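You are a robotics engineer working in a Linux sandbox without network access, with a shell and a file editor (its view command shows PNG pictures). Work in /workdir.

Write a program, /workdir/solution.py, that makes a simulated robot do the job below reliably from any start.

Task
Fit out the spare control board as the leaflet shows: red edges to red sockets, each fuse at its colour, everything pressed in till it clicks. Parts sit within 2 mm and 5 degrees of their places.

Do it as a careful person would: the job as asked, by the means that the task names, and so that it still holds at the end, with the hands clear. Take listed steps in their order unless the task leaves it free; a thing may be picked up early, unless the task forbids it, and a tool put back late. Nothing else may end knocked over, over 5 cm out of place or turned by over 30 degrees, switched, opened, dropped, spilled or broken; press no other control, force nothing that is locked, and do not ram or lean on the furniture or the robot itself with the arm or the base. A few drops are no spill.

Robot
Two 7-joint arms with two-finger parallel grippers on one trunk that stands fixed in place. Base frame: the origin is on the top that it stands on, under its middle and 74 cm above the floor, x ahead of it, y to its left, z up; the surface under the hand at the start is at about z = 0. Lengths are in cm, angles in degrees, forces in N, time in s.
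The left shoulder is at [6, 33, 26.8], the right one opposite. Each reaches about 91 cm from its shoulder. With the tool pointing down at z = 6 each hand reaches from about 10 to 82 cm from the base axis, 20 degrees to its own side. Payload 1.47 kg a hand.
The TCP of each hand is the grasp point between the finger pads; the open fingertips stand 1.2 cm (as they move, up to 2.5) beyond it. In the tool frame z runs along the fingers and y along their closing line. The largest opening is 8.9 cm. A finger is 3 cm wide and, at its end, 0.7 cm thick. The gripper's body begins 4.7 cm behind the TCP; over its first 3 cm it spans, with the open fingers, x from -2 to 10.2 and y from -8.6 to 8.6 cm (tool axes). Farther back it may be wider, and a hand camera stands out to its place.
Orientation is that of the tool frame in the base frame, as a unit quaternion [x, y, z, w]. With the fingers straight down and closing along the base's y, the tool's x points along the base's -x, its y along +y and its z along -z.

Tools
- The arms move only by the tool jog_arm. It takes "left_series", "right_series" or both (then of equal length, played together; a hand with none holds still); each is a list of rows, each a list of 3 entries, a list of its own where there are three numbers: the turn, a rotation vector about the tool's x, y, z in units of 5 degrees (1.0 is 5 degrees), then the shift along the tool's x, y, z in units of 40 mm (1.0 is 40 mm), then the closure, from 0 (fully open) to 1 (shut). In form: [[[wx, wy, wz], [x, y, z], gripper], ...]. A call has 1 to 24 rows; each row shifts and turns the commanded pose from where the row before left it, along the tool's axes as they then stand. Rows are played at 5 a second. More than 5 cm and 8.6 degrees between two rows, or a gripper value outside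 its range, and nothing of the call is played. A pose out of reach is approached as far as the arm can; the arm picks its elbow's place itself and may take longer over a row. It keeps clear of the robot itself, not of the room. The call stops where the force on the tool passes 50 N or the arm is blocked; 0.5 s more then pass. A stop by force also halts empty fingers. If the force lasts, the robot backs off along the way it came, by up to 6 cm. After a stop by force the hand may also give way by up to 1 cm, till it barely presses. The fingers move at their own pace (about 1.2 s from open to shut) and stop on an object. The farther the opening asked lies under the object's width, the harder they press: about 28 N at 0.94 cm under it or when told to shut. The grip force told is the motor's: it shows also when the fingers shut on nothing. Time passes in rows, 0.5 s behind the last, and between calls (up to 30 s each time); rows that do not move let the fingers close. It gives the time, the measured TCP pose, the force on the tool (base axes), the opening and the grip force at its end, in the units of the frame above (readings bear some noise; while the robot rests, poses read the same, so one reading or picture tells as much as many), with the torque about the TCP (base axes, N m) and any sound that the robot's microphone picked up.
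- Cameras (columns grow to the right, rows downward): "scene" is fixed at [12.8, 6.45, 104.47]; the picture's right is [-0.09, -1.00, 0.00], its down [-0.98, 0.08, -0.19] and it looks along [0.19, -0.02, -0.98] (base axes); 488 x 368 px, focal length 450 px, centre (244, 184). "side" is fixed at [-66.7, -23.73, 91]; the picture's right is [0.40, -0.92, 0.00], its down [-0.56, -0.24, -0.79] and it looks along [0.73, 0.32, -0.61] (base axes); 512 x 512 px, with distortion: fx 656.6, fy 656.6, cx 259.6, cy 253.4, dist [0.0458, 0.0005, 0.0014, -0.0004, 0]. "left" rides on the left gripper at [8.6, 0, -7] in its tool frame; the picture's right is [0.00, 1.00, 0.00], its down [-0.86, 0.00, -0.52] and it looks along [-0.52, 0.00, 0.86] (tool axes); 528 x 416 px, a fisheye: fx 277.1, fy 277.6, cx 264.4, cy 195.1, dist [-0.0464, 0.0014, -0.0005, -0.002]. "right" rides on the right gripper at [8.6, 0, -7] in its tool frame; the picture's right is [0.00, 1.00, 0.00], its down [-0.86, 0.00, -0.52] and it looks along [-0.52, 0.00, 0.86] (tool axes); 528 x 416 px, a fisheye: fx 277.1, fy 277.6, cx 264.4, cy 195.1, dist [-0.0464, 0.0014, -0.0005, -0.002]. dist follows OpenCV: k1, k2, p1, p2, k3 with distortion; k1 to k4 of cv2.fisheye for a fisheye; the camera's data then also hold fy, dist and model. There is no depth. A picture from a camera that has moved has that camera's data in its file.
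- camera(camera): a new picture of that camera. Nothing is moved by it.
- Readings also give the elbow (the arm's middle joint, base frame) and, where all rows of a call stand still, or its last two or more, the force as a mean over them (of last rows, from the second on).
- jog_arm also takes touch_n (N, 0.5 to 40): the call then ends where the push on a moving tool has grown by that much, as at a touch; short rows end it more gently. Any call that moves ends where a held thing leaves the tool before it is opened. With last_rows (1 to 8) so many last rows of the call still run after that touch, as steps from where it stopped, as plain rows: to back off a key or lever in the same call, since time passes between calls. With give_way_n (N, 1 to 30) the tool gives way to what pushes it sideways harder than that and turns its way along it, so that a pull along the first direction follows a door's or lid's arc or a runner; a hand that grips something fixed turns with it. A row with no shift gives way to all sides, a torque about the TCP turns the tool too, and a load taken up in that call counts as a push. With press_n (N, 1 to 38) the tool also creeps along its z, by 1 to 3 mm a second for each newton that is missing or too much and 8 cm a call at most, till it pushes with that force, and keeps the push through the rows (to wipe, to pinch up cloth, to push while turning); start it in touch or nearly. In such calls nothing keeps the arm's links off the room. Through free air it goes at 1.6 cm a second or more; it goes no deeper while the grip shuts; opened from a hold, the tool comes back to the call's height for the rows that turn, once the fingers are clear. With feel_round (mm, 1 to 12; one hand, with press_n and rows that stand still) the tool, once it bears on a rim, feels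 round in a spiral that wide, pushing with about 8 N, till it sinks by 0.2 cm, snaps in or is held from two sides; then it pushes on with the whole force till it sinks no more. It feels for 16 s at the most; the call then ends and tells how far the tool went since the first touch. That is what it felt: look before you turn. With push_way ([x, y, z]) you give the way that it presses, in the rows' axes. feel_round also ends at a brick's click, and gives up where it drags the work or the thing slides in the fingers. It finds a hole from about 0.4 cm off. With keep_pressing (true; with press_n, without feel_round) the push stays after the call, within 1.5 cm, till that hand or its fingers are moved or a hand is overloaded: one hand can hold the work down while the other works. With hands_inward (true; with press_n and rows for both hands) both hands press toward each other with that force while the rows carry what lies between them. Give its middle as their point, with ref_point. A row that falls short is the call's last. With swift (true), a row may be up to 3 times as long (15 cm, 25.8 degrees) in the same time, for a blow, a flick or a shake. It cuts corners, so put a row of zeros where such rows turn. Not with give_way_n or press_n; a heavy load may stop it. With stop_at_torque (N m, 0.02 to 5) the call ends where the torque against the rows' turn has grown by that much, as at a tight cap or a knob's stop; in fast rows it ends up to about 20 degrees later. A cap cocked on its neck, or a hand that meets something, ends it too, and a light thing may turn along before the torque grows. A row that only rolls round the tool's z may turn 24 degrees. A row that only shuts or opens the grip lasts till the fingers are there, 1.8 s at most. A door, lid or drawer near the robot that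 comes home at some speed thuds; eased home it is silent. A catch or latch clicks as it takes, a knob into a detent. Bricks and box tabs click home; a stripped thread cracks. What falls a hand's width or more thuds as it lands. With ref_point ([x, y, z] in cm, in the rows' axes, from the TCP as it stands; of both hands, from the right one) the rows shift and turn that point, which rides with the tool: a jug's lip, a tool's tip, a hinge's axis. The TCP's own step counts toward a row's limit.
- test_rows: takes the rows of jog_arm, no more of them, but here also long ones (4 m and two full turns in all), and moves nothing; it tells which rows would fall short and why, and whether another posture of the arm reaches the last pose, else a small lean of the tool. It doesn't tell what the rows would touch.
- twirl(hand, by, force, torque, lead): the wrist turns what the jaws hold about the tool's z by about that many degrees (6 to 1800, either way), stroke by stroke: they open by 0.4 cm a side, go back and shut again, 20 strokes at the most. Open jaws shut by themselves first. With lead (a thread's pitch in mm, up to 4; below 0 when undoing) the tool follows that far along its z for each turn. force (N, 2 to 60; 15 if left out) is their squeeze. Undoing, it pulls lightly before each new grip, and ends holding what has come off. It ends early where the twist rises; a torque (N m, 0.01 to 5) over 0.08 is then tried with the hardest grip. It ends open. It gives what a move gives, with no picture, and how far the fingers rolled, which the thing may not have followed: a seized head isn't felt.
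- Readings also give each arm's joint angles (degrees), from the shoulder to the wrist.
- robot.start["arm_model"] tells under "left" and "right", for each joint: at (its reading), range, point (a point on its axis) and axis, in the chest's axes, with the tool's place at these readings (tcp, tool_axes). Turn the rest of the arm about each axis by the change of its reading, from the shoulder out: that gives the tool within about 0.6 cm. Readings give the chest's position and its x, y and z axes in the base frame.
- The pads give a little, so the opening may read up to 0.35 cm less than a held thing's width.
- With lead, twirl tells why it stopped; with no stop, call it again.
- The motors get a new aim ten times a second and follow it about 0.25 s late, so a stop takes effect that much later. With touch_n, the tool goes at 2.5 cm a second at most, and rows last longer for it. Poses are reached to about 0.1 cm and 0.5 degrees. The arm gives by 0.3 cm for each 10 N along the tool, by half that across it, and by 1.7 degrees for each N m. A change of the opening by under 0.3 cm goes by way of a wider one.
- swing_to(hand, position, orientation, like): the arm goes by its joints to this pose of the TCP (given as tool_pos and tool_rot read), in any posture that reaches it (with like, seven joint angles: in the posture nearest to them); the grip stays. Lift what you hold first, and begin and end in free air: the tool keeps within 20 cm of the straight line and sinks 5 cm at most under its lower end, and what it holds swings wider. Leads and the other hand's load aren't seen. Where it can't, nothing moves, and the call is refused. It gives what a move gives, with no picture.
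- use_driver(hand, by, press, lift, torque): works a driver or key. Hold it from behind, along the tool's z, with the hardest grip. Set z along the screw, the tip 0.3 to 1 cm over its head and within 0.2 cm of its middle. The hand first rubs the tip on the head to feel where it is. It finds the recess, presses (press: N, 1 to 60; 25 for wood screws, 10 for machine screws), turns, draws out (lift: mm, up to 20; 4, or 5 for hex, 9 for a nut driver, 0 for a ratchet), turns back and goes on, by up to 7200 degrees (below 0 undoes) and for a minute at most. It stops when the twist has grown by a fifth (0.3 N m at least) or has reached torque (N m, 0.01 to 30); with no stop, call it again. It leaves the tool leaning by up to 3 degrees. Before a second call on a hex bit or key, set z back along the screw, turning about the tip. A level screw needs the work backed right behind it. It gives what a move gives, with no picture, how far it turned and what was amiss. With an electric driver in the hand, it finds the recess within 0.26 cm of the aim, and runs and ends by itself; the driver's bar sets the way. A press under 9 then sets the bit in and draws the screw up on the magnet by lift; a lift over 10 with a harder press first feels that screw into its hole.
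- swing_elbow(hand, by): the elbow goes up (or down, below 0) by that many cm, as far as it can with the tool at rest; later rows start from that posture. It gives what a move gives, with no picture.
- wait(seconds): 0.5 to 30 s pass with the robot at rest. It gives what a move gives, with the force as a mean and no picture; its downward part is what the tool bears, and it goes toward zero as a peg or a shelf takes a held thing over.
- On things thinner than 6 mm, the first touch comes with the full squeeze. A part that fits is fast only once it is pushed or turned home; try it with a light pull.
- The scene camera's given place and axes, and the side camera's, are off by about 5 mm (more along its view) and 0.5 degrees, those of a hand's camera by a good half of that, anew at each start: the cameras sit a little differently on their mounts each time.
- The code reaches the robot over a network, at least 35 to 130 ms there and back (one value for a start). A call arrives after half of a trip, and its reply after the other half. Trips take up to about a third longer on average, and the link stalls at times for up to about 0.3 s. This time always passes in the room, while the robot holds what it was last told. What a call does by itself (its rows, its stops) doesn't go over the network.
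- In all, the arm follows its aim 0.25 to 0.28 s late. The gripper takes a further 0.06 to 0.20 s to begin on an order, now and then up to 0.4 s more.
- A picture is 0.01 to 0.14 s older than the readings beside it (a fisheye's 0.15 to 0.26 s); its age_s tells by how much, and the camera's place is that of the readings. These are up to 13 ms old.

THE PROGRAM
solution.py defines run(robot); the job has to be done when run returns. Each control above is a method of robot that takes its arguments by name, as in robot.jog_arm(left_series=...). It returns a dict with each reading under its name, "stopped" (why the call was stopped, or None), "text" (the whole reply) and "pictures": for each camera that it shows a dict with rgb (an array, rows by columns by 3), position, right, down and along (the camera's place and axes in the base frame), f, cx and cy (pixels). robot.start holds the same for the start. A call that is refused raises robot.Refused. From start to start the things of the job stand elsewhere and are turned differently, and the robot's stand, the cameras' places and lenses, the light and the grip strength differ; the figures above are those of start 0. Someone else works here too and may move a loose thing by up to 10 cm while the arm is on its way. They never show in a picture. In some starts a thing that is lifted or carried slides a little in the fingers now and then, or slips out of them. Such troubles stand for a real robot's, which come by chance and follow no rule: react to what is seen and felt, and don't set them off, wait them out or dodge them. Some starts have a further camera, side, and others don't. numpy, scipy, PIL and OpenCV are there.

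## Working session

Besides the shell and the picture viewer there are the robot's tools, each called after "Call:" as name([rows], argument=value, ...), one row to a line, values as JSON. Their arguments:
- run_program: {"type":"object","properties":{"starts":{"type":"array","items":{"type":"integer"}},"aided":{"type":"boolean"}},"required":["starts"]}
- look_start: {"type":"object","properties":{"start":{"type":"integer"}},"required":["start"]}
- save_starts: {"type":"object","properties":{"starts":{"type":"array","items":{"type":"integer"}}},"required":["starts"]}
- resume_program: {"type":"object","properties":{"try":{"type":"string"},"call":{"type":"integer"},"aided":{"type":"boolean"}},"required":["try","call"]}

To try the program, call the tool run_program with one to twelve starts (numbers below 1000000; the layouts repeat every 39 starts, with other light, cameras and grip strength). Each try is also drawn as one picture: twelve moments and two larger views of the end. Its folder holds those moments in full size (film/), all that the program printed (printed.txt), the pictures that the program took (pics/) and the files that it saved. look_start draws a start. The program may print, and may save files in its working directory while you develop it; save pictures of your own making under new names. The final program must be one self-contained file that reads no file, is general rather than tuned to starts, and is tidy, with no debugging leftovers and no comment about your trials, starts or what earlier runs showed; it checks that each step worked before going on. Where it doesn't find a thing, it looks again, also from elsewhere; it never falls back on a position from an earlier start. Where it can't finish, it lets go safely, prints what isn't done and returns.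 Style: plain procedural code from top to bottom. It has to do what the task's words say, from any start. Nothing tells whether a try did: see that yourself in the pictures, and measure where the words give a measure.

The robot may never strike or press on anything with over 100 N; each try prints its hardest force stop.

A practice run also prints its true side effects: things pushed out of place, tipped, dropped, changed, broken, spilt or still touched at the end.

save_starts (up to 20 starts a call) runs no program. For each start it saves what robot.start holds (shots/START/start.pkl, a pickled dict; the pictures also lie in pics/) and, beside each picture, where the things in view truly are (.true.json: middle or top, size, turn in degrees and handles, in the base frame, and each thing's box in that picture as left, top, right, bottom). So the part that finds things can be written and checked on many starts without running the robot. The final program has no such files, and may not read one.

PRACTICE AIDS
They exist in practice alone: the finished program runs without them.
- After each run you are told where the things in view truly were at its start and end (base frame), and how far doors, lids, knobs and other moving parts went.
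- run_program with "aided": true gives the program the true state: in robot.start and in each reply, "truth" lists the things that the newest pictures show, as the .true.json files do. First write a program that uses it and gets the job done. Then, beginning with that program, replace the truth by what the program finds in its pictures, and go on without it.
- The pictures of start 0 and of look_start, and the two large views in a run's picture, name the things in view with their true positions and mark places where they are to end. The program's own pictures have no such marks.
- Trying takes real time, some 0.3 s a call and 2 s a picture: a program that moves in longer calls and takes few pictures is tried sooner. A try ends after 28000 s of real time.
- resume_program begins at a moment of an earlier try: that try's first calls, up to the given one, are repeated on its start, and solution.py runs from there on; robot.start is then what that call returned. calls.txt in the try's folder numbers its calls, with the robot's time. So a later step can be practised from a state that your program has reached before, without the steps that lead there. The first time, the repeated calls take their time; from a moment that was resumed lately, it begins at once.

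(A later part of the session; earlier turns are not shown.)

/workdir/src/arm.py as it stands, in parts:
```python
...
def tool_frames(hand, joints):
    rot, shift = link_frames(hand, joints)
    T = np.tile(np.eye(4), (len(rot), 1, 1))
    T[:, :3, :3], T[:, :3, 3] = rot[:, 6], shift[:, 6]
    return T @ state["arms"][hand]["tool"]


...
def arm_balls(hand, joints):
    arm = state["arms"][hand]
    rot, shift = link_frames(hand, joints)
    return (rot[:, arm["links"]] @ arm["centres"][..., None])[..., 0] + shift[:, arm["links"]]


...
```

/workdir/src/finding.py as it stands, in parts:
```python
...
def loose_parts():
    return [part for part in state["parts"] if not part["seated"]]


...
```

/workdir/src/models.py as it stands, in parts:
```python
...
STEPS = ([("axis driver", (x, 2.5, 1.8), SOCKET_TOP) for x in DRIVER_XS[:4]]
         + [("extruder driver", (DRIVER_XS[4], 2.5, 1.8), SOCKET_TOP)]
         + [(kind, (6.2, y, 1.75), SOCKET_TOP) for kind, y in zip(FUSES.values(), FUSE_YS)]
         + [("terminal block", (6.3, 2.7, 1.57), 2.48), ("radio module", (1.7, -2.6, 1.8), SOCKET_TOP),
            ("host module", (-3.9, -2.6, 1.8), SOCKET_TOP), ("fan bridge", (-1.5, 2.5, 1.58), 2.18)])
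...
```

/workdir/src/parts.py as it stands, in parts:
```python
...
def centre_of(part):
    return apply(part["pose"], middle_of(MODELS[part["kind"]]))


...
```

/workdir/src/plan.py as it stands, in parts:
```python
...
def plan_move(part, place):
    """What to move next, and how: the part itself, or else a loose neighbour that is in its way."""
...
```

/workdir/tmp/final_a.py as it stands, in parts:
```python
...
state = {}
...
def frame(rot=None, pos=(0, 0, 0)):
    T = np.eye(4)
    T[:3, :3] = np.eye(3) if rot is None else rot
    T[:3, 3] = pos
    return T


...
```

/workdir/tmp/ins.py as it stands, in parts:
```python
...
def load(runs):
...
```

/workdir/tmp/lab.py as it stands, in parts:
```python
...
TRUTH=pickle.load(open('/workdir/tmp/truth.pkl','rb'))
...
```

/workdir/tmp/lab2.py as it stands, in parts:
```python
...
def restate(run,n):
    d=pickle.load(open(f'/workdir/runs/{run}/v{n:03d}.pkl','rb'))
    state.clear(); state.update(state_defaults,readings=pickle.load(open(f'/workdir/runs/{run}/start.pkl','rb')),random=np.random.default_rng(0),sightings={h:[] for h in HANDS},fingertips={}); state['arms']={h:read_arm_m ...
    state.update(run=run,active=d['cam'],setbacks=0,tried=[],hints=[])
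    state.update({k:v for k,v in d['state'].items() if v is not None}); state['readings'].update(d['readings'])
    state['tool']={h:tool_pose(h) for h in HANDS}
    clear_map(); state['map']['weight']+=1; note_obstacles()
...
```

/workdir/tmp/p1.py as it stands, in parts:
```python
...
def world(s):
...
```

```bash
cd /workdir && cat > tmp/hi2.py <<'EOF'
exec(open('/workdir/tmp/lab2.py').read())
A=[]
for d in sorted(glob.glob('/workdir/runs/02[89]_start*')):
    run=d.split('/')[-1]; restate(run,30); f=open(d+'/swings.pkl','rb')
    while True:
        try: r=pickle.load(f)
        except EOFError: break
        if 'q1' not in r: continue
        h=r['hand']; b=arm_balls(h,r['q1'])[0]; T=tool_frames(h,r['q1'])[0]; R=state['arms'][h]['radii']; L=state['arms'][h]['links']
        A.append([(b[:,2]+R).max(),T[2,3],T[0,3],T[1,3],b[L>=5,0].min(),r['q1'][0]*(1 if h=='right' else -1),r['held'],int(run[:3])*100+int(run.split('start')[1])])
A=np.array(A); np.save('/workdir/tmp/sw.npy',A)
for lo,hi in((0,12),(12,25),(25,36),(36,45),(45,60),(60,200)):
    B=A[(A[:,1]>=lo)&(A[:,1]<hi)]; print(lo,hi,len(B),'top',np.percentile(B[:,0],[50,90,99,100]).round(),'toolx',np.percentile(B[:,2],[0,.3,1,5]).round(),'wristx',np.percentile(B[:,4],[0,.3,1,5]).round(),'q0',np.percentile(B[:,5],[0,1,99,100]).round())
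B=A[(A[:,2]<2)&(A[:,1]<45)]; print(B.round().astype(int).tolist())
P=np.array([t['centre'] for s in TRUTH for t in TRUTH[s] if t['name'].split()[-1] in('driver','fuse','module','block','bridge')]); print(len(P),np.sort(P[:,0])[:20],P[np.argsort(P[:,0])[:12],:2].tolist())
EOF
python tmp/hi2.py
```

```text
0 12 2777 top [60. 62. 63. 63.] toolx [-25.   1.   6.  13.] wristx [-37. -15.   1.   8.] q0 [-138.  -82.   95.  150.]
12 25 1897 top [61. 63. 64. 65.] toolx [-47. -15. -11.   3.] wristx [-52. -21. -17.  -4.] q0 [-134.  -97.  116.  150.]
25 36 497 top [65. 66. 68. 68.] toolx [-52. -31. -21. -13.] wristx [-53. -39. -27. -20.] q0 [-136. -118.  110.  125.]
36 45 58 top [68. 71. 74. 74.] toolx [-47. -45. -39. -26.] wristx [-49. -47. -42. -31.] q0 [-120. -119.  119.  127.]
45 60 64 top [76. 82. 83. 84.] toolx [-62. -61. -58. -49.] wristx [-60. -60. -60. -52.] q0 [-137. -121.  140.  151.]
60 200 153 top [ 92. 105. 112. 113.] toolx [-64. -62. -56. -47.] wristx [-59. -59. -59. -45.] q0 [-119. -117.  148.  156.]
[[64, 26, -18, -5, -25, 74, 0, 2801], [58, 17, -8, 15, -15, -123, 0, 2801], [62, 19, -12, 9, -18, -104, 0, 2801], [60, 18, -14, 14, -19, -112, 0, 2801], [62, 21, -10, 63, -16, 116, 0, 2816], [62, 21, -9, 63, -16, 116, 0, 2816], [62, 21, -9, 63, -16, 116, 0, 2816], [59, 21, 0, 15, -1, -87, 1, 2817], [60, 17, 1, 17, -13, -112, 1, 2817], [63, 14, -3, 14, -21, -111, 0, 2817], [74, 43, -8, 25, -19, -97, 0, 2817], [62, 20, -10, 62, -16, 117, 0, 2818], [62, 21, -10, 63, -16, 117, 0, 2818], [62, 21, -10, 62, -16, 117, 0, 2818], [62, 20, -10, 62, -16, 117, 0, 2818], [62, 8, 1, 49, -8, 114, 0, 2818], [62, 20, -10, 62, -16, 117, 0, 2818], [66, 32, -10, 62, -16, 117, 0, 2818], [63, 21, -10, 63, -16, 116, 0, 2818], [62, 20, -9, 63, -16, 116, 0, 2824], [62, 20, -9, 63, -16, 116, 0, 2824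], [62, 20, -9, 63, -16, 116, 0, 2824], [62, 20, -9, 63, -16, 116, 0, 2824], [62, 20, -9, 63, -16, 118, 0, 2824], [62, 20, -9, 63, -16, 116, 0, 2824], [65, 27, -6, 71, -10, 103, 0, 2825], [63, 20, -17, -5, -29, 107, 0, 2825], [64, 26, -14, -8, -20, 125, 0, 2825], [59, 15, -9, 12, -20, -73, 0, 2825], [61, 19, -12, 9, -18, -77, 0, 2825], [65, 27, -6, 71, -10, 103, 0, 2825], [65, 27, -6, 71, -10, 103, 0, 2825], [65, 27, -6, 71, -10, 103, 0, 2825], [65, 27, -6, 71, -10, 103, 0, 2825], [65, 27, -6, 71, -10, 103, 0, 2825], [65, 27, -6, 71, -10, 103, 0, 2825], [62, 20, -14, -3, -22, 114, 0, 2825], [64, 28, -10, -9, -27, 116, 0, 2825], [66, 40, -6, -20, -29, 114, 0, 2825], [63, 26, -16, 8, -21, -80, 0, 2825], [65, 27, -6, 71, -10, 103, 0, 2825], [63, 19, -15, -6, -21, 87, 0, 2825], [60, 19, 1, 11, -10, -106, 0, 2825], [61, 19, -11, 11, -17, -113, 0, 2825], [60, 22, -1, 13, -9, -98, 0, 2825], [65, 44, -25, 1, -30, -101, 0, 2825], [61, 20, -14, 4, -21, -103, 0, 2825], [66, 31, -21, 4, -28, -95, 0, 2825], [65, 26, -18, 6, -25, -89, 0, 2825], [65, 27, -6, 71, -10, 103, 0, 2825], [62, 21, -9, 63, -15, 114, 0, 2803], [62, 21, -9, 63, -15, 115, 0, 2803], [61, 17, -11, 56, -19, 123, 0, 2803], [62, 21, -9, 63, -15, 115, 0, 2803], [61, 16, 1, 63, -6, 94, 0, 2803], [63, 21, -9, 63, -15, 118, 0, 2803], [62, 21, -9, 63, -15, 115, 0, 2803], [62, 21, -9, 63, -15, 115, 0, 2803], [62, 21, -9, 63, -15, 115, 0, 2803], [65, 30, -6, 81, -16, 77, 0, 2804], [63, 32, -52, 63, -53, 97, 0, 2804], [64, 40, -47, 73, -49, 94, 0, 2804], [66, 35, -3, 83, -12, 76, 0, 2804], [60, 19, -2, 14, -18, -134, 1, 2806], [62, 7, -2, 14, -18, -129, 1, 2806], [64, 34, -32, 7, -38, -129, 0, 2806], [62, 21, -10, 63, -16, 115, 0, 2808], [63, 27, -13, 61, -19, 119, 0, 2808], [63, 27, -2, 64, -10, 97, 0, 2808], [62, 21, -10, 63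, -16, 116, 0, 2808], [62, 20, -10, 63, -16, 116, 0, 2808], [71, 42, -1, 65, -7, 86, 0, 2808], [62, 21, -10, 63, -16, 116, 0, 2808], [62, 21, -10, 63, -16, 116, 0, 2808], [61, 10, 2, 45, -4, 69, 0, 2808], [62, 21, -10, 63, -16, 116, 0, 2808], [62, 20, -9, 63, -16, 115, 0, 2809], [61, 14, -3, 47, -7, 109, 0, 2809], [62, 20, -9, 63, -16, 116, 0, 2809], [62, 20, -9, 63, -16, 116, 0, 2809], [62, 21, -9, 63, -16, 116, 0, 2809], [61, 7, 0, 54, -11, 116, 0, 2809], [62, 20, -9, 63, -16, 117, 0, 2809], [62, 20, -9, 63, -16, 115, 0, 2809], [62, 17, 0, 64, -6, 98, 0, 2809], [62, 18, -6, 63, -12, 101, 0, 2809], [62, 20, -9, 63, -16, 116, 0, 2809], [63, 30, -6, 12, -14, -89, 0, 2901], [64, 26, -16, 9, -22, -93, 0, 2901], [60, 12, -6, 18, -14, -100, 0, 2901], [66, 33, -30, -16, -40, 89, 0, 2901], [64, 26, -16, -7, -24, 86, 0, 2901], [74, 44, -33, -13, -37, 87, 0, 2901], [63, 26, -14, -8, -19, 81, 0, 2901], [65, 32, -23, -3, -29, 76, 0, 2901], [61, 26, -10, 13, -17, -89, 0, 2901], [62, 19, -14, 7, -20, -118, 0, 2901], [69, 39, -22, 27, -29, -100, 0, 2901], [64, 26, -17, -6, -25, 86, 0, 2901], [62, 20, -10, 63, -16, 116, 0, 2915], [62, 20, -10, 63, -16, 116, 0, 2915], [62, 20, -9, 63, -16, 116, 0, 2915], [62, 20, -10, 63, -16, 116, 0, 2915], [60, 14, -5, 48, -8, 106, 0, 2915], [62, 20, -9, 63, -16, 116, 0, 2915], [62, 20, -10, 63, -16, 116, 0, 2915], [62, 21, -14, 60, -17, 121, 0, 2920], [62, 21, -14, 60, -17, 122, 0, 2920], [62, 21, -14, 60, -17, 121, 0, 2920], [62, 21, -14, 60, -17, 121, 0, 2920], [63, 21, -14, 60, -17, 122, 0, 2920], [62, 21, -14, 60, -17, 122, 0, 2920], [64, 26, -17, -7, -23, 90, 0, 2922], [61, 11, 0, 14, -17, -138, 1, 2923], [67, 38, -16, 5, -25, -106, 0, 2923], [63, 26, -15, 11, -20, -98, 0, 2923], [65, 26, -18, -5, -26, -102, 0, 2923], [64, 26, -17, 8, -23, -104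, 0, 2923], [66, 36, -19, -4, -25, 74, 0, 2923], [64, 26, -15, -8, -21, 90, 0, 2923], [64, 26, -17, 6, -25, -97, 0, 2923], [65, 27, -6, 71, -10, 103, 0, 2925], [63, 20, -17, -5, -29, 116, 0, 2925], [64, 25, -15, -7, -20, 112, 0, 2925], [66, 36, 1, -24, -13, 127, 0, 2925], [63, 32, -13, 7, -20, -117, 0, 2925], [60, 19, -9, 11, -15, -117, 0, 2925], [68, 39, -13, 12, -19, -120, 0, 2925], [66, 39, -32, 0, -36, -97, 0, 2925], [63, 20, -15, 5, -23, -109, 0, 2925], [65, 39, -20, 9, -22, -116, 0, 2925], [57, 19, -11, 18, -10, -92, 0, 2925], [60, 12, -1, 15, 1, -67, 0, 2925], [59, 15, -1, 15, -11, -101, 0, 2925], [61, 19, -9, 17, -16, -117, 0, 2925], [63, 26, -11, 10, -18, -123, 0, 2925], [65, 27, -6, 71, -10, 103, 0, 2925], [63, 33, -19, 5, -26, -99, 0, 2925], [62, 20, -15, 4, -22, -93, 0, 2925], [65, 37, -16, 39, -22, -119, 0, 2925], [66, 42, -13, 20, -15, -90, 0, 2925], [64, 35, -15, 9, -22, -88, 0, 2925], [63, 26, -13, 9, -19, -91, 0, 2925], [63, 32, -12, 13, -19, -99, 0, 2925], [64, 35, -4, 16, -9, -93, 0, 2925], [65, 27, -6, 71, -10, 103, 0, 2925], [65, 27, -6, 71, -10, 103, 0, 2925], [65, 27, -6, 71, -10, 103, 0, 2925], [65, 27, -6, 71, -10, 103, 0, 2925], [65, 27, -6, 71, -10, 103, 0, 2925], [65, 27, -6, 71, -10, 103, 0, 2925], [62, 20, -9, 63, -16, 116, 0, 2929], [62, 20, -9, 63, -16, 116, 0, 2929], [62, 20, -9, 63, -16, 116, 0, 2929], [66, 34, -5, 61, -13, 109, 0, 2931], [66, 34, -5, 61, -13, 110, 0, 2931], [66, 34, -5, 61, -13, 110, 0, 2931], [62, 20, -4, 46, -11, 114, 0, 2931], [66, 34, -5, 61, -13, 110, 0, 2931], [66, 34, -5, 61, -13, 109, 0, 2931], [66, 34, -5, 61, -13, 109, 0, 2931], [66, 34, -5, 61, -13, 109, 0, 2931], [65, 27, -6, 71, -10, 103, 0, 2932], [65, 27, -6, 71, -10, 103, 0, 2932], [65, 27, -6, 71, -10, 103, 0, 2932], [65, 27, -6, 71, -10, 103, 0, 2932],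 [65, 27, -6, 71, -10, 103, 0, 2932], [49, 8, -25, 12, -37, 148, 0, 2932], [45, 5, -6, 13, -22, 148, 0, 2932], [48, 12, -3, 18, -21, 150, 1, 2932], [48, 8, -21, 28, -33, 149, 1, 2932], [49, 16, -47, 27, -52, 150, 1, 2932], [64, 26, -16, -6, -21, 100, 0, 2906], [66, 34, -21, -4, -26, 99, 0, 2906], [62, 21, -10, 63, -16, 115, 0, 2908], [62, 20, -10, 63, -16, 116, 0, 2908], [62, 21, -10, 63, -16, 118, 0, 2908], [62, 20, -9, 63, -16, 116, 0, 2908], [61, 8, 0, 55, -6, 97, 0, 2908], [62, 20, -9, 63, -16, 116, 0, 2908], [62, 21, -10, 63, -16, 116, 0, 2908], [62, 20, -10, 63, -16, 116, 0, 2908]]
480 [-0.7  2.9  4.3  5.4  6.5  6.9  6.9  7.4  7.7  8.   8.1  8.1  8.2  8.8  8.9  9.3  9.3  9.8 10.  10. ] [[-0.7, 17.4], [2.9, 10.4], [4.3, 47.7], [5.4, 20.1], [6.5, 17.7], [6.9, 10.1], [6.9, 14.4], [7.4, -11.7], [7.7, 11.7], [8.0, -6.5], [8.1, 5.4], [8.1, 3.1]]
```

```bash
cd /workdir && cat > tmp/p2.py <<'EOF'
exec(open('/workdir/tmp/p1.py').read().split("if len(sys.argv)>1")[0])
for s in map(int,sys.argv[1:]):
    if not world(s): continue
    base=state['walls'][:5]
    for kind,place,rim in STEPS:
        c=[p for p in loose_parts() if p['kind']==kind]
        if not c: continue
        part=c[0]; at=centre_of(part)
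        if at[0]<13 and abs(at[1])<25:
            out=[]
            for extra in ([],[(frame(None,[-62,0,0]),np.array([50,22,300])),(frame(None,[0,0,130]),np.array([300,300,50]))]):
                state['walls']=base+extra; state['random']=np.random.default_rng(1)
                p2,m=plan_move(part,place); out.append('None' if m is None else ('H' if 'taker' in m else 'F' if m['fitting'] else 'd')+m['hand'][0]+'%.1f'%m['cost']+' w%.0f'%arm_balls(m['hand'],m['postures'][0][0])[0][state['arms']['left']['links']>=5,0].min())
            if out[0]!=out[1] or 'None' in out: print(s,kind[:5],at[:2].round(),*out,sep=' | ',flush=True)
        part['pose']=state['board']@frame(None,place); part['seated']=True
EOF
(python tmp/p2.py $(seq 0 19) > tmp/o1.txt 2>&1 &) ; time python tmp/p2.py $(seq 20 38) > tmp/o2.txt 2>&1; sleep 20; cat tmp/o1.txt tmp/o2.txt
```

```text
5 | blue  | [9. 3.] | None | None
12 | yello | [9. 5.] | dr14.6 w6 | dr14.9 w6
12 | termi | [-1. 17.] | Fl3.1 w-12 | Fl4.0 w-1
13 | yello | [ 12. -13.] | dl10.2 w9 | dl10.2 w7
23 | blue  | [10. 11.] | Hr5.8 w4 | Hr5.7 w4
25 | termi | [ 3. 10.] | Fr1.4 w-4 | Fr1.3 w-4
27 | blue  | [11. 10.] | dr12.6 w7 | dr12.6 w6
32 | red f | [ 7. 10.] | Fr10.6 w-13 | dr13.0 w2
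34 | yello | [12. -1.] | None | None
36 | termi | [8. 3.] | dl12.6 w10 | dl12.5 w10
real	0m52.853s
user	0m50.201s
sys	0m1.700s
```

```bash
cd /workdir && sed -n '/^def driver/,$p' src/models.py | cut -c1-130 | head -130; grep -h "^PLAN radio" runs/02[89]_start*/log.txt | sed 's/.*\] \(FIT\|HAND\|down\)/\1/' | cut -c1-100
```

```text
FIT left cost 1.55 grip 1,0 bite 0.28 tip [0.   0.38 1.14] lean 0 -> 0 to [ 1.7 -2.6  1.8]
FIT right cost 1.55 grip 1,0 bite 0.28 tip [0.   0.82 1.14] lean 1 -> 0 to [ 1.7 -2.6  1.8]
FIT left cost 5.52 grip 1,0 bite 0.22 tip [0.   1.1  1.76] lean -25 -> -25 to [ 1.7 -2.6  1.8]
FIT right cost 1.56 grip 1,0 bite 0.29 tip [ 0.   -0.22  1.13] lean 0 -> 0 to [ 1.7 -2.6  1.8]
FIT left cost 1.99 grip 1,0 bite 0.28 tip [ 0.   -0.81  1.14] lean -1 -> 0 to [ 1.7 -2.6  1.8]
FIT right cost 1.77 grip 1,0 bite 0.29 tip [0.   0.46 1.13] lean 0 -> 0 to [ 1.7 -2.6  1.8]
PLAN radio module [ 4.1  -4.61  2.95] up [-0.01  0.73 -0.69] [err -1,2,4 tilt 134/135] None
PLAN radio module [ 4.09 -4.61  2.95] up [-0.    0.73 -0.69] [err -2,2,4 tilt 133/135] None
PLAN radio module [ 4.09 -4.62  2.95] up [-0.    0.73 -0.69] [err -2,1,4 tilt 133/135] None
PLAN radio module [ 4.07 -4.6   2.94] up [-0.    0.71 -0.7 ] [err -4,3,3 tilt 134/135] None
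PLAN radio module [ 4.08 -4.62  2.95] up [-0.01  0.71 -0.7 ] [err -3,1,4 tilt 135/135] None
PLAN radio module [ 4.09 -4.62  2.95] up [-0.    0.72 -0.7 ] [err -2,1,4 tilt 134/135] None
PLAN radio module [ 4.07 -4.61  2.94] up [ 0.    0.72 -0.7 ] [err -4,3,2 tilt 134/135] None
PLAN radio module [ 4.69 -4.46  2.48] up [ 0.09  0.57 -0.82] [err 58,17,-43 tilt 145/135] None
PLAN radio module [ 4.08 -4.64  2.92] up [ 0.    0.71 -0.7 ] [err -3,0,0 tilt 134/135] None
down right cost 28.81 grip 0,1 bite 0.16 tip [ 0.12  0.   -0.14] lean 51 -> -36 to [ -1.48 -13.18   
PLAN radio module [ 4.21 -4.75  2.95] up [-0.    0.72 -0.7 ] [err -4,2,4 tilt 134/135] None
PLAN radio module [ 4.22 -4.73  2.93] up [-0.    0.72 -0.7 ] [err -3,4,2 tilt 134/135] None
PLAN radio module [ 4.23 -4.77  2.94] up [-0.    0.72 -0.69] [err -2,1,2 tilt 134/135] None
PLAN radio module [ 4.22 -4.75  2.95] up [ 0.    0.72 -0.7 ] [err -4,3,3 tilt 134/135] None
PLAN radio module [ 4.23 -4.77  2.94] up [-0.    0.72 -0.7 ] [err -2,0,2 tilt 134/135] None
PLAN radio module [ 4.22 -4.75  2.94] up [-0.    0.72 -0.7 ] [err -3,3,3 tilt 134/135] None
PLAN radio module [ 4.2  -4.75  2.93] up [ 0.    0.72 -0.7 ] [err -5,3,2 tilt 134/135] None
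PLAN radio module [ 4.2  -4.77  2.95] up [-0.    0.72 -0.69] [err -5,0,3 tilt 134/135] None
PLAN radio module [ 4.21 -4.77  2.95] up [-0.    0.72 -0.69] [err -4,0,4 tilt 134/135] None
FIT left cost 1.62 grip 1,0 bite 0.28 tip [0.   0.06 1.14] lean 1 -> 0 to [ 1.7 -2.6  1.8]
FIT left cost 6.28 grip 1,0 bite 0.22 tip [ 0.   -1.23  1.75] lean -26 -> -25 to [ 1.7 -2.6  1.8]
down right cost 6.03 grip 0,1 bite 0.59 tip [-0.16  0.    0.48] lean 5 -> 5 to [16.   -6.2   0.03]
FIT right cost 1.85 grip 1,0 bite 0.27 tip [0.   0.6  1.15] lean 0 -> 0 to [ 1.7 -2.6  1.8]
down left cost 17.83 grip 0,1 bite 0.15 tip [ 1.19  0.   -0.53] lean 24 -> 19 to [ -8.51 -13.59   1.
FIT left cost 6.62 grip 1,0 bite 0.25 tip [ 0.   -0.97  1.5 ] lean -15 -> -15 to [ 1.7 -2.6  1.8]
FIT left cost 1.65 grip 1,0 bite 0.29 tip [0.   0.25 1.13] lean 0 -> 0 to [ 1.7 -2.6  1.8]
FIT left cost 1.69 grip 1,0 bite 0.27 tip [ 0.   -0.65  1.27] lean 6 -> 5 to [ 1.7 -2.6  1.8]
FIT right cost 2.66 grip 1,0 bite 0.26 tip [ 0.   -0.64  1.27] lean -5 -> -5 to [ 1.7 -2.6  1.8]
FIT right cost 2.33 grip 1,0 bite 0.26 tip [ 0.   -0.93  1.28] lean -6 -> -6 to [ 1.7 -2.6  1.8]
FIT left cost 5.50 grip 1,0 bite 0.24 tip [ 0.   -1.09  1.74] lean -25 -> -25 to [ 1.7 -2.6  1.8]
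FIT right cost 1.89 grip 1,0 bite 0.28 tip [ 0.   -0.77  1.19] lean -3 -> -2 to [ 1.7 -2.6  1.8]
FIT right cost 1.62 grip 1,0 bite 0.28 tip [0.   0.66 1.14] lean -1 -> 0 to [ 1.7 -2.6  1.8]
FIT left cost 4.14 grip 1,0 bite 0.26 tip [ 0.   -0.8   1.27] lean -5 -> -5 to [ 1.7 -2.6  1.8]
FIT right cost 2.22 grip 1,0 bite 0.27 tip [ 0.   -0.03  1.15] lean -1 -> 0 to [ 1.7 -2.6  1.8]
FIT right cost 2.05 grip 1,0 bite 0.28 tip [ 0.   -0.39  1.14] lean 0 -> 0 to [ 1.7 -2.6  1.8]
FIT right cost 2.13 grip 1,0 bite 0.29 tip [0.   0.78 1.13] lean 1 -> 0 to [ 1.7 -2.6  1.8]
FIT right cost 3.74 grip 1,0 bite 0.26 tip [0.   0.66 1.53] lean 17 -> 17 to [ 1.7 -2.6  1.8]
FIT left cost 2.03 grip 1,0 bite 0.27 tip [ 0.   -0.94  1.26] lean -5 -> -5 to [ 1.7 -2.6  1.8]
FIT right cost 2.60 grip 1,0 bite 0.24 tip [ 0.   -1.12  1.51] lean -14 -> -15 to [ 1.7 -2.6  1.8]
FIT left cost 7.26 grip 1,0 bite 0.23 tip [ 0.   -1.25  1.74] lean -25 -> -25 to [ 1.7 -2.6  1.8]
FIT left cost 1.65 grip 1,0 bite 0.29 tip [0.   0.9  1.13] lean 1 -> 0 to [ 1.7 -2.6  1.8]
```

```bash
cd /workdir && wc -l src/*.py && cat src/job.py
```

```text
   278 src/arm.py
    79 src/dev.py
    44 src/dev2.py
    67 src/devlib.py
    24 src/e1.py
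    35 src/e2.py
    20 src/e3.py
    30 src/e4.py
    15 src/e5.py
    20 src/e6.py
    26 src/e7.py
    42 src/e8.py
    32 src/ex.py
   299 src/finding.py
   100 src/geom.py
   139 src/grasp.py
    16 src/head.py
   426 src/job.py
   158 src/models.py
   143 src/motion.py
   227 src/parts.py
   306 src/plan.py
    56 src/pmodels.py
   136 src/search.py
   139 src/views.py
   237 src/vision.py
    14 src/x1.py
    22 src/x2.py
    35 src/x3.py
    21 src/x4.py
    18 src/x5.py
     1 src/x6.py
  3205 total
# ---------------------------------------------------------------- taking, fitting and laying down parts

ATTEMPTS = 20
# Where to try in turn to get the pins in: how far along the hand camera's view, and how far across it.
SEARCH = [(0, 0), (0.15, 0), (-0.15, 0), (0, 0.14), (0, -0.14)]


def hover(hand, tool, postures):
    """Brings the tool to a stand above this pose, in a posture from which it can go straight down to it."""
    take_up(hand)
    goal = raised(tool, HOVER)
    above, reached = solve_postures(hand, goal, postures)
    above = above[reached][:4]
    costs = np.abs(above - joints_of(hand)).max(1) / 100 + np.arange(len(above)) / 2
    return travel(hand, goal, above[np.argsort(costs)])


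def back_off(hand, height=5.0):
    jog(hand, raised(state["tool"][hand], height), step=1.5, touch_n=15)


def height_over(hand, goal):
    return state["tool"][hand][2, 3] - goal[2, 3]


def holds(hand, move):
    return -0.4 < state["readings"][hand + "_finger_gap"] - move["width"] < 0.3


def carries(hand, move):
    """Whether the fingers still have the part, though maybe not as they took it."""
    return holds(hand, move) or state["readings"][hand + "_finger_gap"] > 0.15


def let_go(hand, move, part, tight=False):
    """Opens the fingers a little and lifts them clear."""
    part["pose"] = state["tool"][hand] @ part["in_hand"]
    set_gap(hand, opening_for(max(move["width"], state["readings"][hand + "_finger_gap"]), tight))
    state["held"][hand] = None
    state["parts"].append(part)
    back_off(hand)


def note_held(part, move, sure_way):
    """Notes how the part lies in the shut fingers; sure_way is the direction along which its place is best known."""
    tool, gripped = state["tool"][move["hand"]], move["centre"]
    in_hand = inverse(tool) @ part["pose"]
    rot = tilting(in_hand[:3, move["axis"]], [0, np.sign(in_hand[1, move["axis"]]), 0]) @ in_hand[:3, :3]
    part["in_hand"] = frame(rot, apply(in_hand, gripped) * [1, 0, 1] - rot @ gripped)
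    part["sure way"] = sure_way @ tool[:3, :3]
    state["held"][move["hand"]] = part


def pick(part, move):
    """Takes the part and lifts it; tells whether it is in the hand."""
    hand = move["hand"]
    if not hover(hand, part["pose"] @ move["tool"], move["postures"][0]):
        return False
    set_gap(hand, opening_for(move["width"]))
    for height, spread in ((4.0, 0.25), (1.0, 0.08)):
        stopped = creep(hand, raised(part["pose"] @ move["tool"], height))["stopped"]
        if stopped or not refit(part, [look(hand)], spread):
            back_off(hand, HOVER - height)
            lose(part, centre_of(part))
            return False
    goal = part["pose"] @ move["tool"]
    touched = creep(hand, raised(goal, 0.5), raised(goal, min(0, move["bite"] - 0.3)), step=0.25, touch_n=5)["stopped"]
    if touched and 0.03 < height_over(hand, goal) < 0.4:
        creep(hand, raised(goal, -0.06), step=0.1, touch_n=12)
    trace("at grasp", hand, goal)
    if apart(state["tool"][hand], goal)[0] < 0.4:
        set_gap(hand, 0)
    if not holds(hand, move):
        set_gap(hand, opening_for(move["width"]))
        back_off(hand)
        lose(part, centre_of(part))
        return False
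    note_held(part, move, UP)
    forget(part)
    note_obstacles()
    back_off(hand)
    return True


def hand_over(part, give):
    """Passes the held part to the other hand; tells whether that one now holds it."""
    take, model = give["taker"], MODELS[part["kind"]]
    first, second = give["hand"], take["hand"]
    if not travel(first, give["meeting"] @ give["tool"], give["meeting_postures"][0]) or not holds(first, give):
        return False
    views = [look(first)]
    if not measure_held(part, views[0]):
        return False
    tool = state["tool"][first]
    part["pose"] = tool @ part["in_hand"]
    set_gap(second, take["width"] + 1.0)
    before = drawn_back(part["pose"] @ take["tool"], MEETING_GAP)
    if not travel(second, before, solve_postures(second, before, give["meeting_postures"][1])[0]):
        return False
    for distance in (3.0, 1.0):
        if creep(second, drawn_back(part["pose"] @ take["tool"], distance), touch_n=4)["stopped"]:
            break
        views = [views[0], look(second)]
        anchor = (part["pose"], 30 * in_axes(firmness_of([0.15, 0.04, 0.15], [1, 6, 1]), tool))
        part["pose"] = fit(model, part["pose"], views, [(MEDIUM, 3), (FINE, 4)], anchor, views[0]["fingers"])[0]
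        trace("meeting", part, (difference(part["pose"], anchor[0]), judge(part["kind"], part["pose"], views[1:], views[0]["fingers"])))
    else:
        goal = part["pose"] @ take["tool"]
        creep(second, goal, step=0.25, touch_n=3)
        trace("at grasp", second, goal)
        if apart(state["tool"][second], goal)[0] < 0.25 and holds(first, give):
            set_gap(second, 0)
    taken = holds(second, take)
    if taken:
        note_held(part, take, tool[:3, 1])
        state["held"][first] = None
    set_gap(*((first, opening_for(give["width"])) if taken else (second, opening_for(take["width"]))))
    jog(second, before, step=2, touch_n=10)
    take_up(second if taken else first)
    return taken


def measure_held(part, view):
    """Finds in the hand's own view where the part sits in the fingers; tells whether it is as it should be."""
    kind = part["kind"]
    model, tool, screens = MODELS[kind], view["tool"], scenery()
    known = tool @ part["in_hand"]
    loose = 30 * in_axes(firmness_of([0.4, 0.06, 0.4], [1.5, 12, 1.5]), tool)
    T = fit(model, known, [view], [(ROUGH, 4), (MEDIUM, 4)], (known, loose), screens, 20)[0]
    ray = unit(apply(T, middle_of(model)) - view["camera"][:3, 3])
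    slid = np.linalg.norm(np.cross(ray, apply(T, middle_of(model)) - apply(known, middle_of(model))))
    way = tool[:3, :3] @ part["sure way"]
    loose[:3, :3] += 30 * np.outer(way, way) / (0.04 + max(0, slid - 0.1)) ** 2
    T = fit(model, T, [view], [(MEDIUM, 2), (FINE, 5)], (known, loose), screens)[0]
    hardly_visible, patches = view["gap"] < 0.8, make_patches([view], model, known, 20, screens)
    if patches and not hardly_visible:
        firm = 30 * in_axes(firmness_of([0.06, 0.04, 0.06], [1, 1.5, 1]), tool)
        unmoved = fit(model, known, [view], [(MEDIUM, 2), (FINE, 4)], (known, firm), screens)[0]
        results = [compare(model, pose, patches[0], FINE, False) for pose in (T, unmoved)]
        if all(results) and results[0]["cost"] > 0.89 * results[1]["cost"]:
            T, slid = unmoved, 0
    verdict = judge(kind, T, [view], screens)
    trace("held", part, (inverse(tool) @ T, slid, verdict))
    if hardly_visible:
        recognised = verdict["share"] > 0.5 and slid > 0.25
    else:
        recognised = verdict["share"] > 0.3 and (kind not in DRIVERS or verdict["hue"] > 0.25)
        recognised |= max(verdict["share"], verdict["fine"]) > 0.1 and verdict["hue"] > 0.75 and slid < 0.2
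    if recognised:
        part["in_hand"] = inverse(tool) @ T
    return recognised or hardly_visible


def aim_at_seat(part, move):
    """The tool pose that seats the held part, as the hand's camera shows part and board; None if the part is lost."""
    view = look(move["hand"])
    if not holds(move["hand"], move) or not measure_held(part, view):
        return None
    screens = scenery()[1:] + [(MODELS[part["kind"]], view["tool"] @ part["in_hand"])]
    anchor = (state["board"], 50 * firmness_of([0.08, 0.08, 0.04], 0.15))
    board = fit(MODELS["board"], state["board"], [view], [(MEDIUM, 2), (FINE, 3)], anchor, screens)[0]
    goal = board @ inverse(state["board"]) @ move["goal"] @ inverse(part["in_hand"])
    trace("over seat", move["hand"], (goal, board))
    return goal


def push_in(hand, goal, entry, force, spiral):
    """Lowers the pins into the socket and presses slowly; where they bear on its rim, they feel for the holes."""
    above, home = shifted(goal, (entry + 0.15) * UP), shifted(goal, -0.7 * UP)
    for _ in range(3):
        creep(hand, above)
        if np.linalg.norm(difference(state["tool"][hand], above)[:2]) < 0.07:
            break
    trace("at grasp", hand, goal)
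    state["clicked"] = False
    creep(hand, shifted(goal, -0.1 * UP), step=0.1, touch_n=5)
    trace("pushed", hand, goal)
    if not state["clicked"] and height_over(hand, goal) < entry - 0.03:
        creep(hand, home, step=0.1, touch_n=force - 4)
        trace("pushed", hand, goal)
    if not state["clicked"] and height_over(hand, goal) > 0.2:
        jog(hand, rest=5, press_n=force, push_way=(-state["tool"][hand][2, :3]).tolist(), feel_round=spiral)
        trace("pushed", hand, goal)
    if not state["clicked"] and height_over(hand, goal) < entry - 0.2:
        creep(hand, shifted(state["tool"][hand], -height_over(hand, home) * UP), step=0.1, touch_n=force)
        trace("pushed", hand, goal)


def pull_out(hand, goal, height):
    """Draws the held part straight up to this height over its seat."""
    for _ in range(4):
        if height_over(hand, goal) < height - 0.2:
            jog(hand, shifted(state["tool"][hand], (height - height_over(hand, goal)) * UP), step=0.2)


def insert(part, move, rim):
    """Lines the held part up over its seat and pushes it in; tells whether it clicked in its place."""
    hand, entry, in_rows = move["hand"], rim - move["goal"][2, 3], part["kind"] in ON_PIN_ROWS
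    creep(hand, shifted(move["goal"] @ inverse(part["in_hand"]), (entry + 2.2) * UP))
    goal = aim_at_seat(part, move)
    at_first = part["in_hand"]
    for along, across in SEARCH:
        if goal is not None:
            creep(hand, shifted(goal, (entry + 0.45) * UP))
            goal = aim_at_seat(part, move)
        if goal is None or height_over(hand, goal) > entry + 0.9 or apart(part["in_hand"], at_first)[1] > 15:
            return False
        sideways = unit(goal[:3, 1] * [1, 1, 0])
        offset = along * np.cross(sideways, UP) + (0.4 if in_rows else 1) * across * sideways
        push_in(hand, shifted(goal, offset), entry, 20 if part["kind"] == "host module" else 15, 1.5 if in_rows else 2)
        beside = in_rows and abs(difference(state["tool"][hand], goal)[:3] @ sideways) > 0.12
        if state["clicked"] and not beside and height_over(hand, goal) < 0.55:
            return True
        pull_out(hand, goal, entry + 0.45)
    return False


def set_down(part, move, pose):
    """Lowers the held part to this pose till it touches, and lets go."""
    hand = move["hand"]
    creep(hand, raised(pose @ inverse(part["in_hand"]), 1.5))
    measure_held(part, look(hand))
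    goal = pose @ inverse(part["in_hand"])
    creep(hand, raised(goal, 0.5))
    for _ in range(2):
        creep(hand, raised(goal, -0.3), step=0.15, touch_n=3)
        if height_over(hand, goal) < 0.2:
            break
    let_go(hand, move, part)


def press_home(part):
    """Presses on the part with the shut fingertips; tells whether it clicked."""
    model, state["clicked"] = MODELS[part["kind"]], False
    top = apply(part["pose"], model["bounds"][1] * UP)
    fingers = make_model(finger_boxes(0)[:2] + finger_boxes(0)[3:5])
    tools = np.array([frame(turn("z", heading(part["pose"]) + yaw) @ POINT_DOWN, top + finger_tip(0) * UP)
                      for yaw in range(0, 360, 30)])
    risks = risk_of(separation(tools, fingers, solids_near([BENCH] + scenery([part]), top, 5)))
    grasps = [{"cost": risk, "tool": inverse(part["pose"]) @ tool, "width": 0} for risk, tool in zip(risks, tools)]
    for move in with_hands(grasps, [part["pose"]])[:2]:
        hand, goal = move["hand"], part["pose"] @ move["tool"]
        if hover(hand, goal, move["postures"][0]):
            set_gap(hand, 0)
            jog(hand, shifted(goal, UP), touch_n=6)
            look(hand)
            jog(hand, shifted(goal, 0.3 * UP), shifted(goal, -1.5 * UP), step=0.15, touch_n=20)
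            back_off(hand)
            break
    return state["clicked"]


def shove(part):
    """Pushes the part a little way, so that it lies differently; it has to be looked for afterwards."""
    move = plan_shove(part)
    trace("shove", part, move)
    if move is not None and hover(move["hand"], move["start"], move["postures"]):
        hand = move["hand"]
        set_gap(hand, 0)
        creep(hand, raised(move["start"], 0.6), touch_n=4)
        creep(hand, move["start"], step=0.2, touch_n=4)
        if height_over(hand, move["start"]) < 0.3:
            creep(hand, move["end"], step=0.3, touch_n=4)
        back_off(hand)
    lose(part, centre_of(part))


def near_seat(part, seat):
    middle = middle_of(MODELS[part["kind"]])
    offset = apply(part["pose"], middle) - apply(seat, middle)
    trace("off seat", part, (np.linalg.norm(offset[:2]), offset[2], apart(part["pose"], seat)[1]))
    return np.linalg.norm(offset[:2]) < 0.3 and offset[2] < 0.7 and apart(part["pose"], seat)[1] < 10


def shows_seated(part, seat, views, least_hue):
    """Whether the views show the part in its seat, the right way round."""
    model, screens = MODELS[part["kind"]], scenery([part])
    anchor = (seat, 30 * firmness_of([0.3, 0.3, 0.06], 8))
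    part["pose"] = fit(model, seat, views, [(ROUGH, 3), (MEDIUM, 3), (FINE, 4)], anchor, screens)[0]
    verdict = judge(part["kind"], part["pose"], views, screens)
    trace("seated", part, verdict)
    alike = (verdict["good"] or verdict["share"] > 0.3) and verdict["hue"] > least_hue
    return alike and verdict["lead"] > -0.1 and near_seat(part, seat)


def confirm_seated(part, seat):
    """Looks at a part that has clicked, if need be from elsewhere too, and notes it as fitted if it sits right."""
    part["seated"] = state["clicked"] and (
        shows_seated(part, seat, [look(state["active"])], 0.56)
        or shows_seated(part, seat, close_views(seat[:3, 3] + UP, radius_of(part["kind"])), 0.4))
    if part["seated"]:
        part["pose"] = seat
    else:
        lose(part, seat[:3, 3])
    return part["seated"]


def put_aside(part, move, pose):
    """Lays the part, if it is still held, on a free spot, the same side up as in this pose."""
    hand = move["hand"]
    jog(hand, rest=4)
    part["pose"] = state["tool"][hand] @ part["in_hand"]
    spots, spot_costs = free_spots(part, 48)
    poses = spots @ resting_pose(part["kind"], pose[2, :3])
    costs, postures = arm_options(hand, poses @ inverse(part["in_hand"]), move["width"])
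    ways = np.array([apart(T, part["pose"]) for T in poses])
    costs += spot_costs + ways @ [1 / 15, 1 / 120]
    for i in np.argsort(costs)[:3]:
        tool = poses[i] @ inverse(part["in_hand"])
        if carries(hand, move) and hover(hand, tool, postures[i]) and carries(hand, move):
            set_down(part, move, poses[i])
            return
    if carries(hand, move):
        jog(hand, shifted(state["tool"][hand], -state["tool"][hand][2, 3] * UP), step=0.4, touch_n=3)
        let_go(hand, move, part)
    state["held"][hand] = None
    lose(part, state["tool"][hand][:3, 3])


def carry(part, move, rim):
    """Takes the part to its seat or to a better spot; tells whether it now sits in its seat."""
    if not pick(part, move):
        return False
    if "taker" in move:
        origin = part["pose"]
        if not hand_over(part, move):
            put_aside(part, move, origin)
            return False
        move = move["taker"]
    hand, goal = move["hand"], move["goal"]
    over_goal = holds(hand, move) and hover(hand, goal @ inverse(part["in_hand"]), move["postures"][-1])
    if not (over_goal and holds(hand, move)):
        put_aside(part, move, goal)
    elif not move["fitting"]:
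        set_down(part, move, goal)
    elif insert(part, move, rim):
        let_go(hand, move, part, tight=True)
        return confirm_seated(part, goal)
    else:
        back_off(hand, 4.0)
        put_aside(part, move, goal)
        state["hints"].append(goal[:3, 3])
    return False


def advance(part, place, rim):
    """Brings the part one move nearer to its place; tells whether it now sits there."""
    for seat in seat_poses(part["kind"], place):
        if apart(seat, part["pose"])[0] < 1 and near_seat(part, seat) and press_home(part):
            return confirm_seated(part, seat)
    moved, move = plan_move(part, place)
    trace("plan", moved, move)
    if move is None or (move["cost"] > 18 and state["setbacks"] % 2 == 0):
        shove(part)
        return False
    return carry(moved, move, rim)


def empty_hands():
    """Lays down whatever is still held after a mishap."""
    for hand, part in state["held"].items():
        if part is not None:
            back_off(hand)
            put_aside(part, {"hand": hand, "width": state["readings"][hand + "_finger_gap"]}, part["pose"])


def fit_part(kind, place, rim):
    """Finds a part of this kind and fits it in its place; tells whether that worked."""
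    for attempt in range(ATTEMPTS):
        state["setbacks"], state["wall margin"] = max(0, attempt - 1), WALL_MARGINS[0]
        try:
            part = find_part(kind)
            if part is None:
                return False
            if advance(part, place, rim):
                return True
        except (state["robot"].Refused, np.linalg.LinAlgError, ValueError) as mishap:
            trace("mishap", kind, mishap)
            print(f"Trouble with the {kind}: {mishap}")
            empty_hands()
    return False


def prepare(robot):
    state.clear()
    state.update(robot=robot, readings=dict(robot.start), random=np.random.default_rng(0), clicked=False, setbacks=0,
                 active="left", parts=[], holders=[], hints=[], tried=[], closure={hand: 0.0 for hand in HANDS},
                 held={hand: None for hand in HANDS}, mount={hand: np.eye(4) for hand in HANDS},
                 sightings={hand: [] for hand in HANDS}, fingertips={})
    state["wall margin"] = WALL_MARGINS[0]
    state["tool"] = {hand: tool_pose(hand) for hand in HANDS}
    state["arms"] = {hand: read_arm_model(hand) for hand in HANDS}
    pictures = robot.start["pictures"]
    state["camera_in_tool"] = {hand: inverse(tool_pose(hand)) @ camera_frame(pictures[hand]) for hand in HANDS}


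def look_round():
    """Gets to know the bench and the large parts on it; tells whether the board was found."""
    views = first_look()
    if views is None:
        return False
    note_obstacles()
    state["parking"] = {hand: choose_parking(hand) for hand in HANDS}
    survey(views, first_time=True)
    views.clear()
    for kind in ("fan bridge", "host module"):
        find_part(kind)
    check_board()
    return True


def run(robot):
    prepare(robot)
    if not look_round():
        print("The board was not found; nothing is fitted.")
        return
    for number, step in enumerate(STEPS):
        if not fit_part(*step):
            print("Not fitted:", ", ".join(kind for kind, _, _ in STEPS[number:]))
            break
    else:
        print("All parts are fitted.")
    for hand in HANDS:
        park(hand)
```

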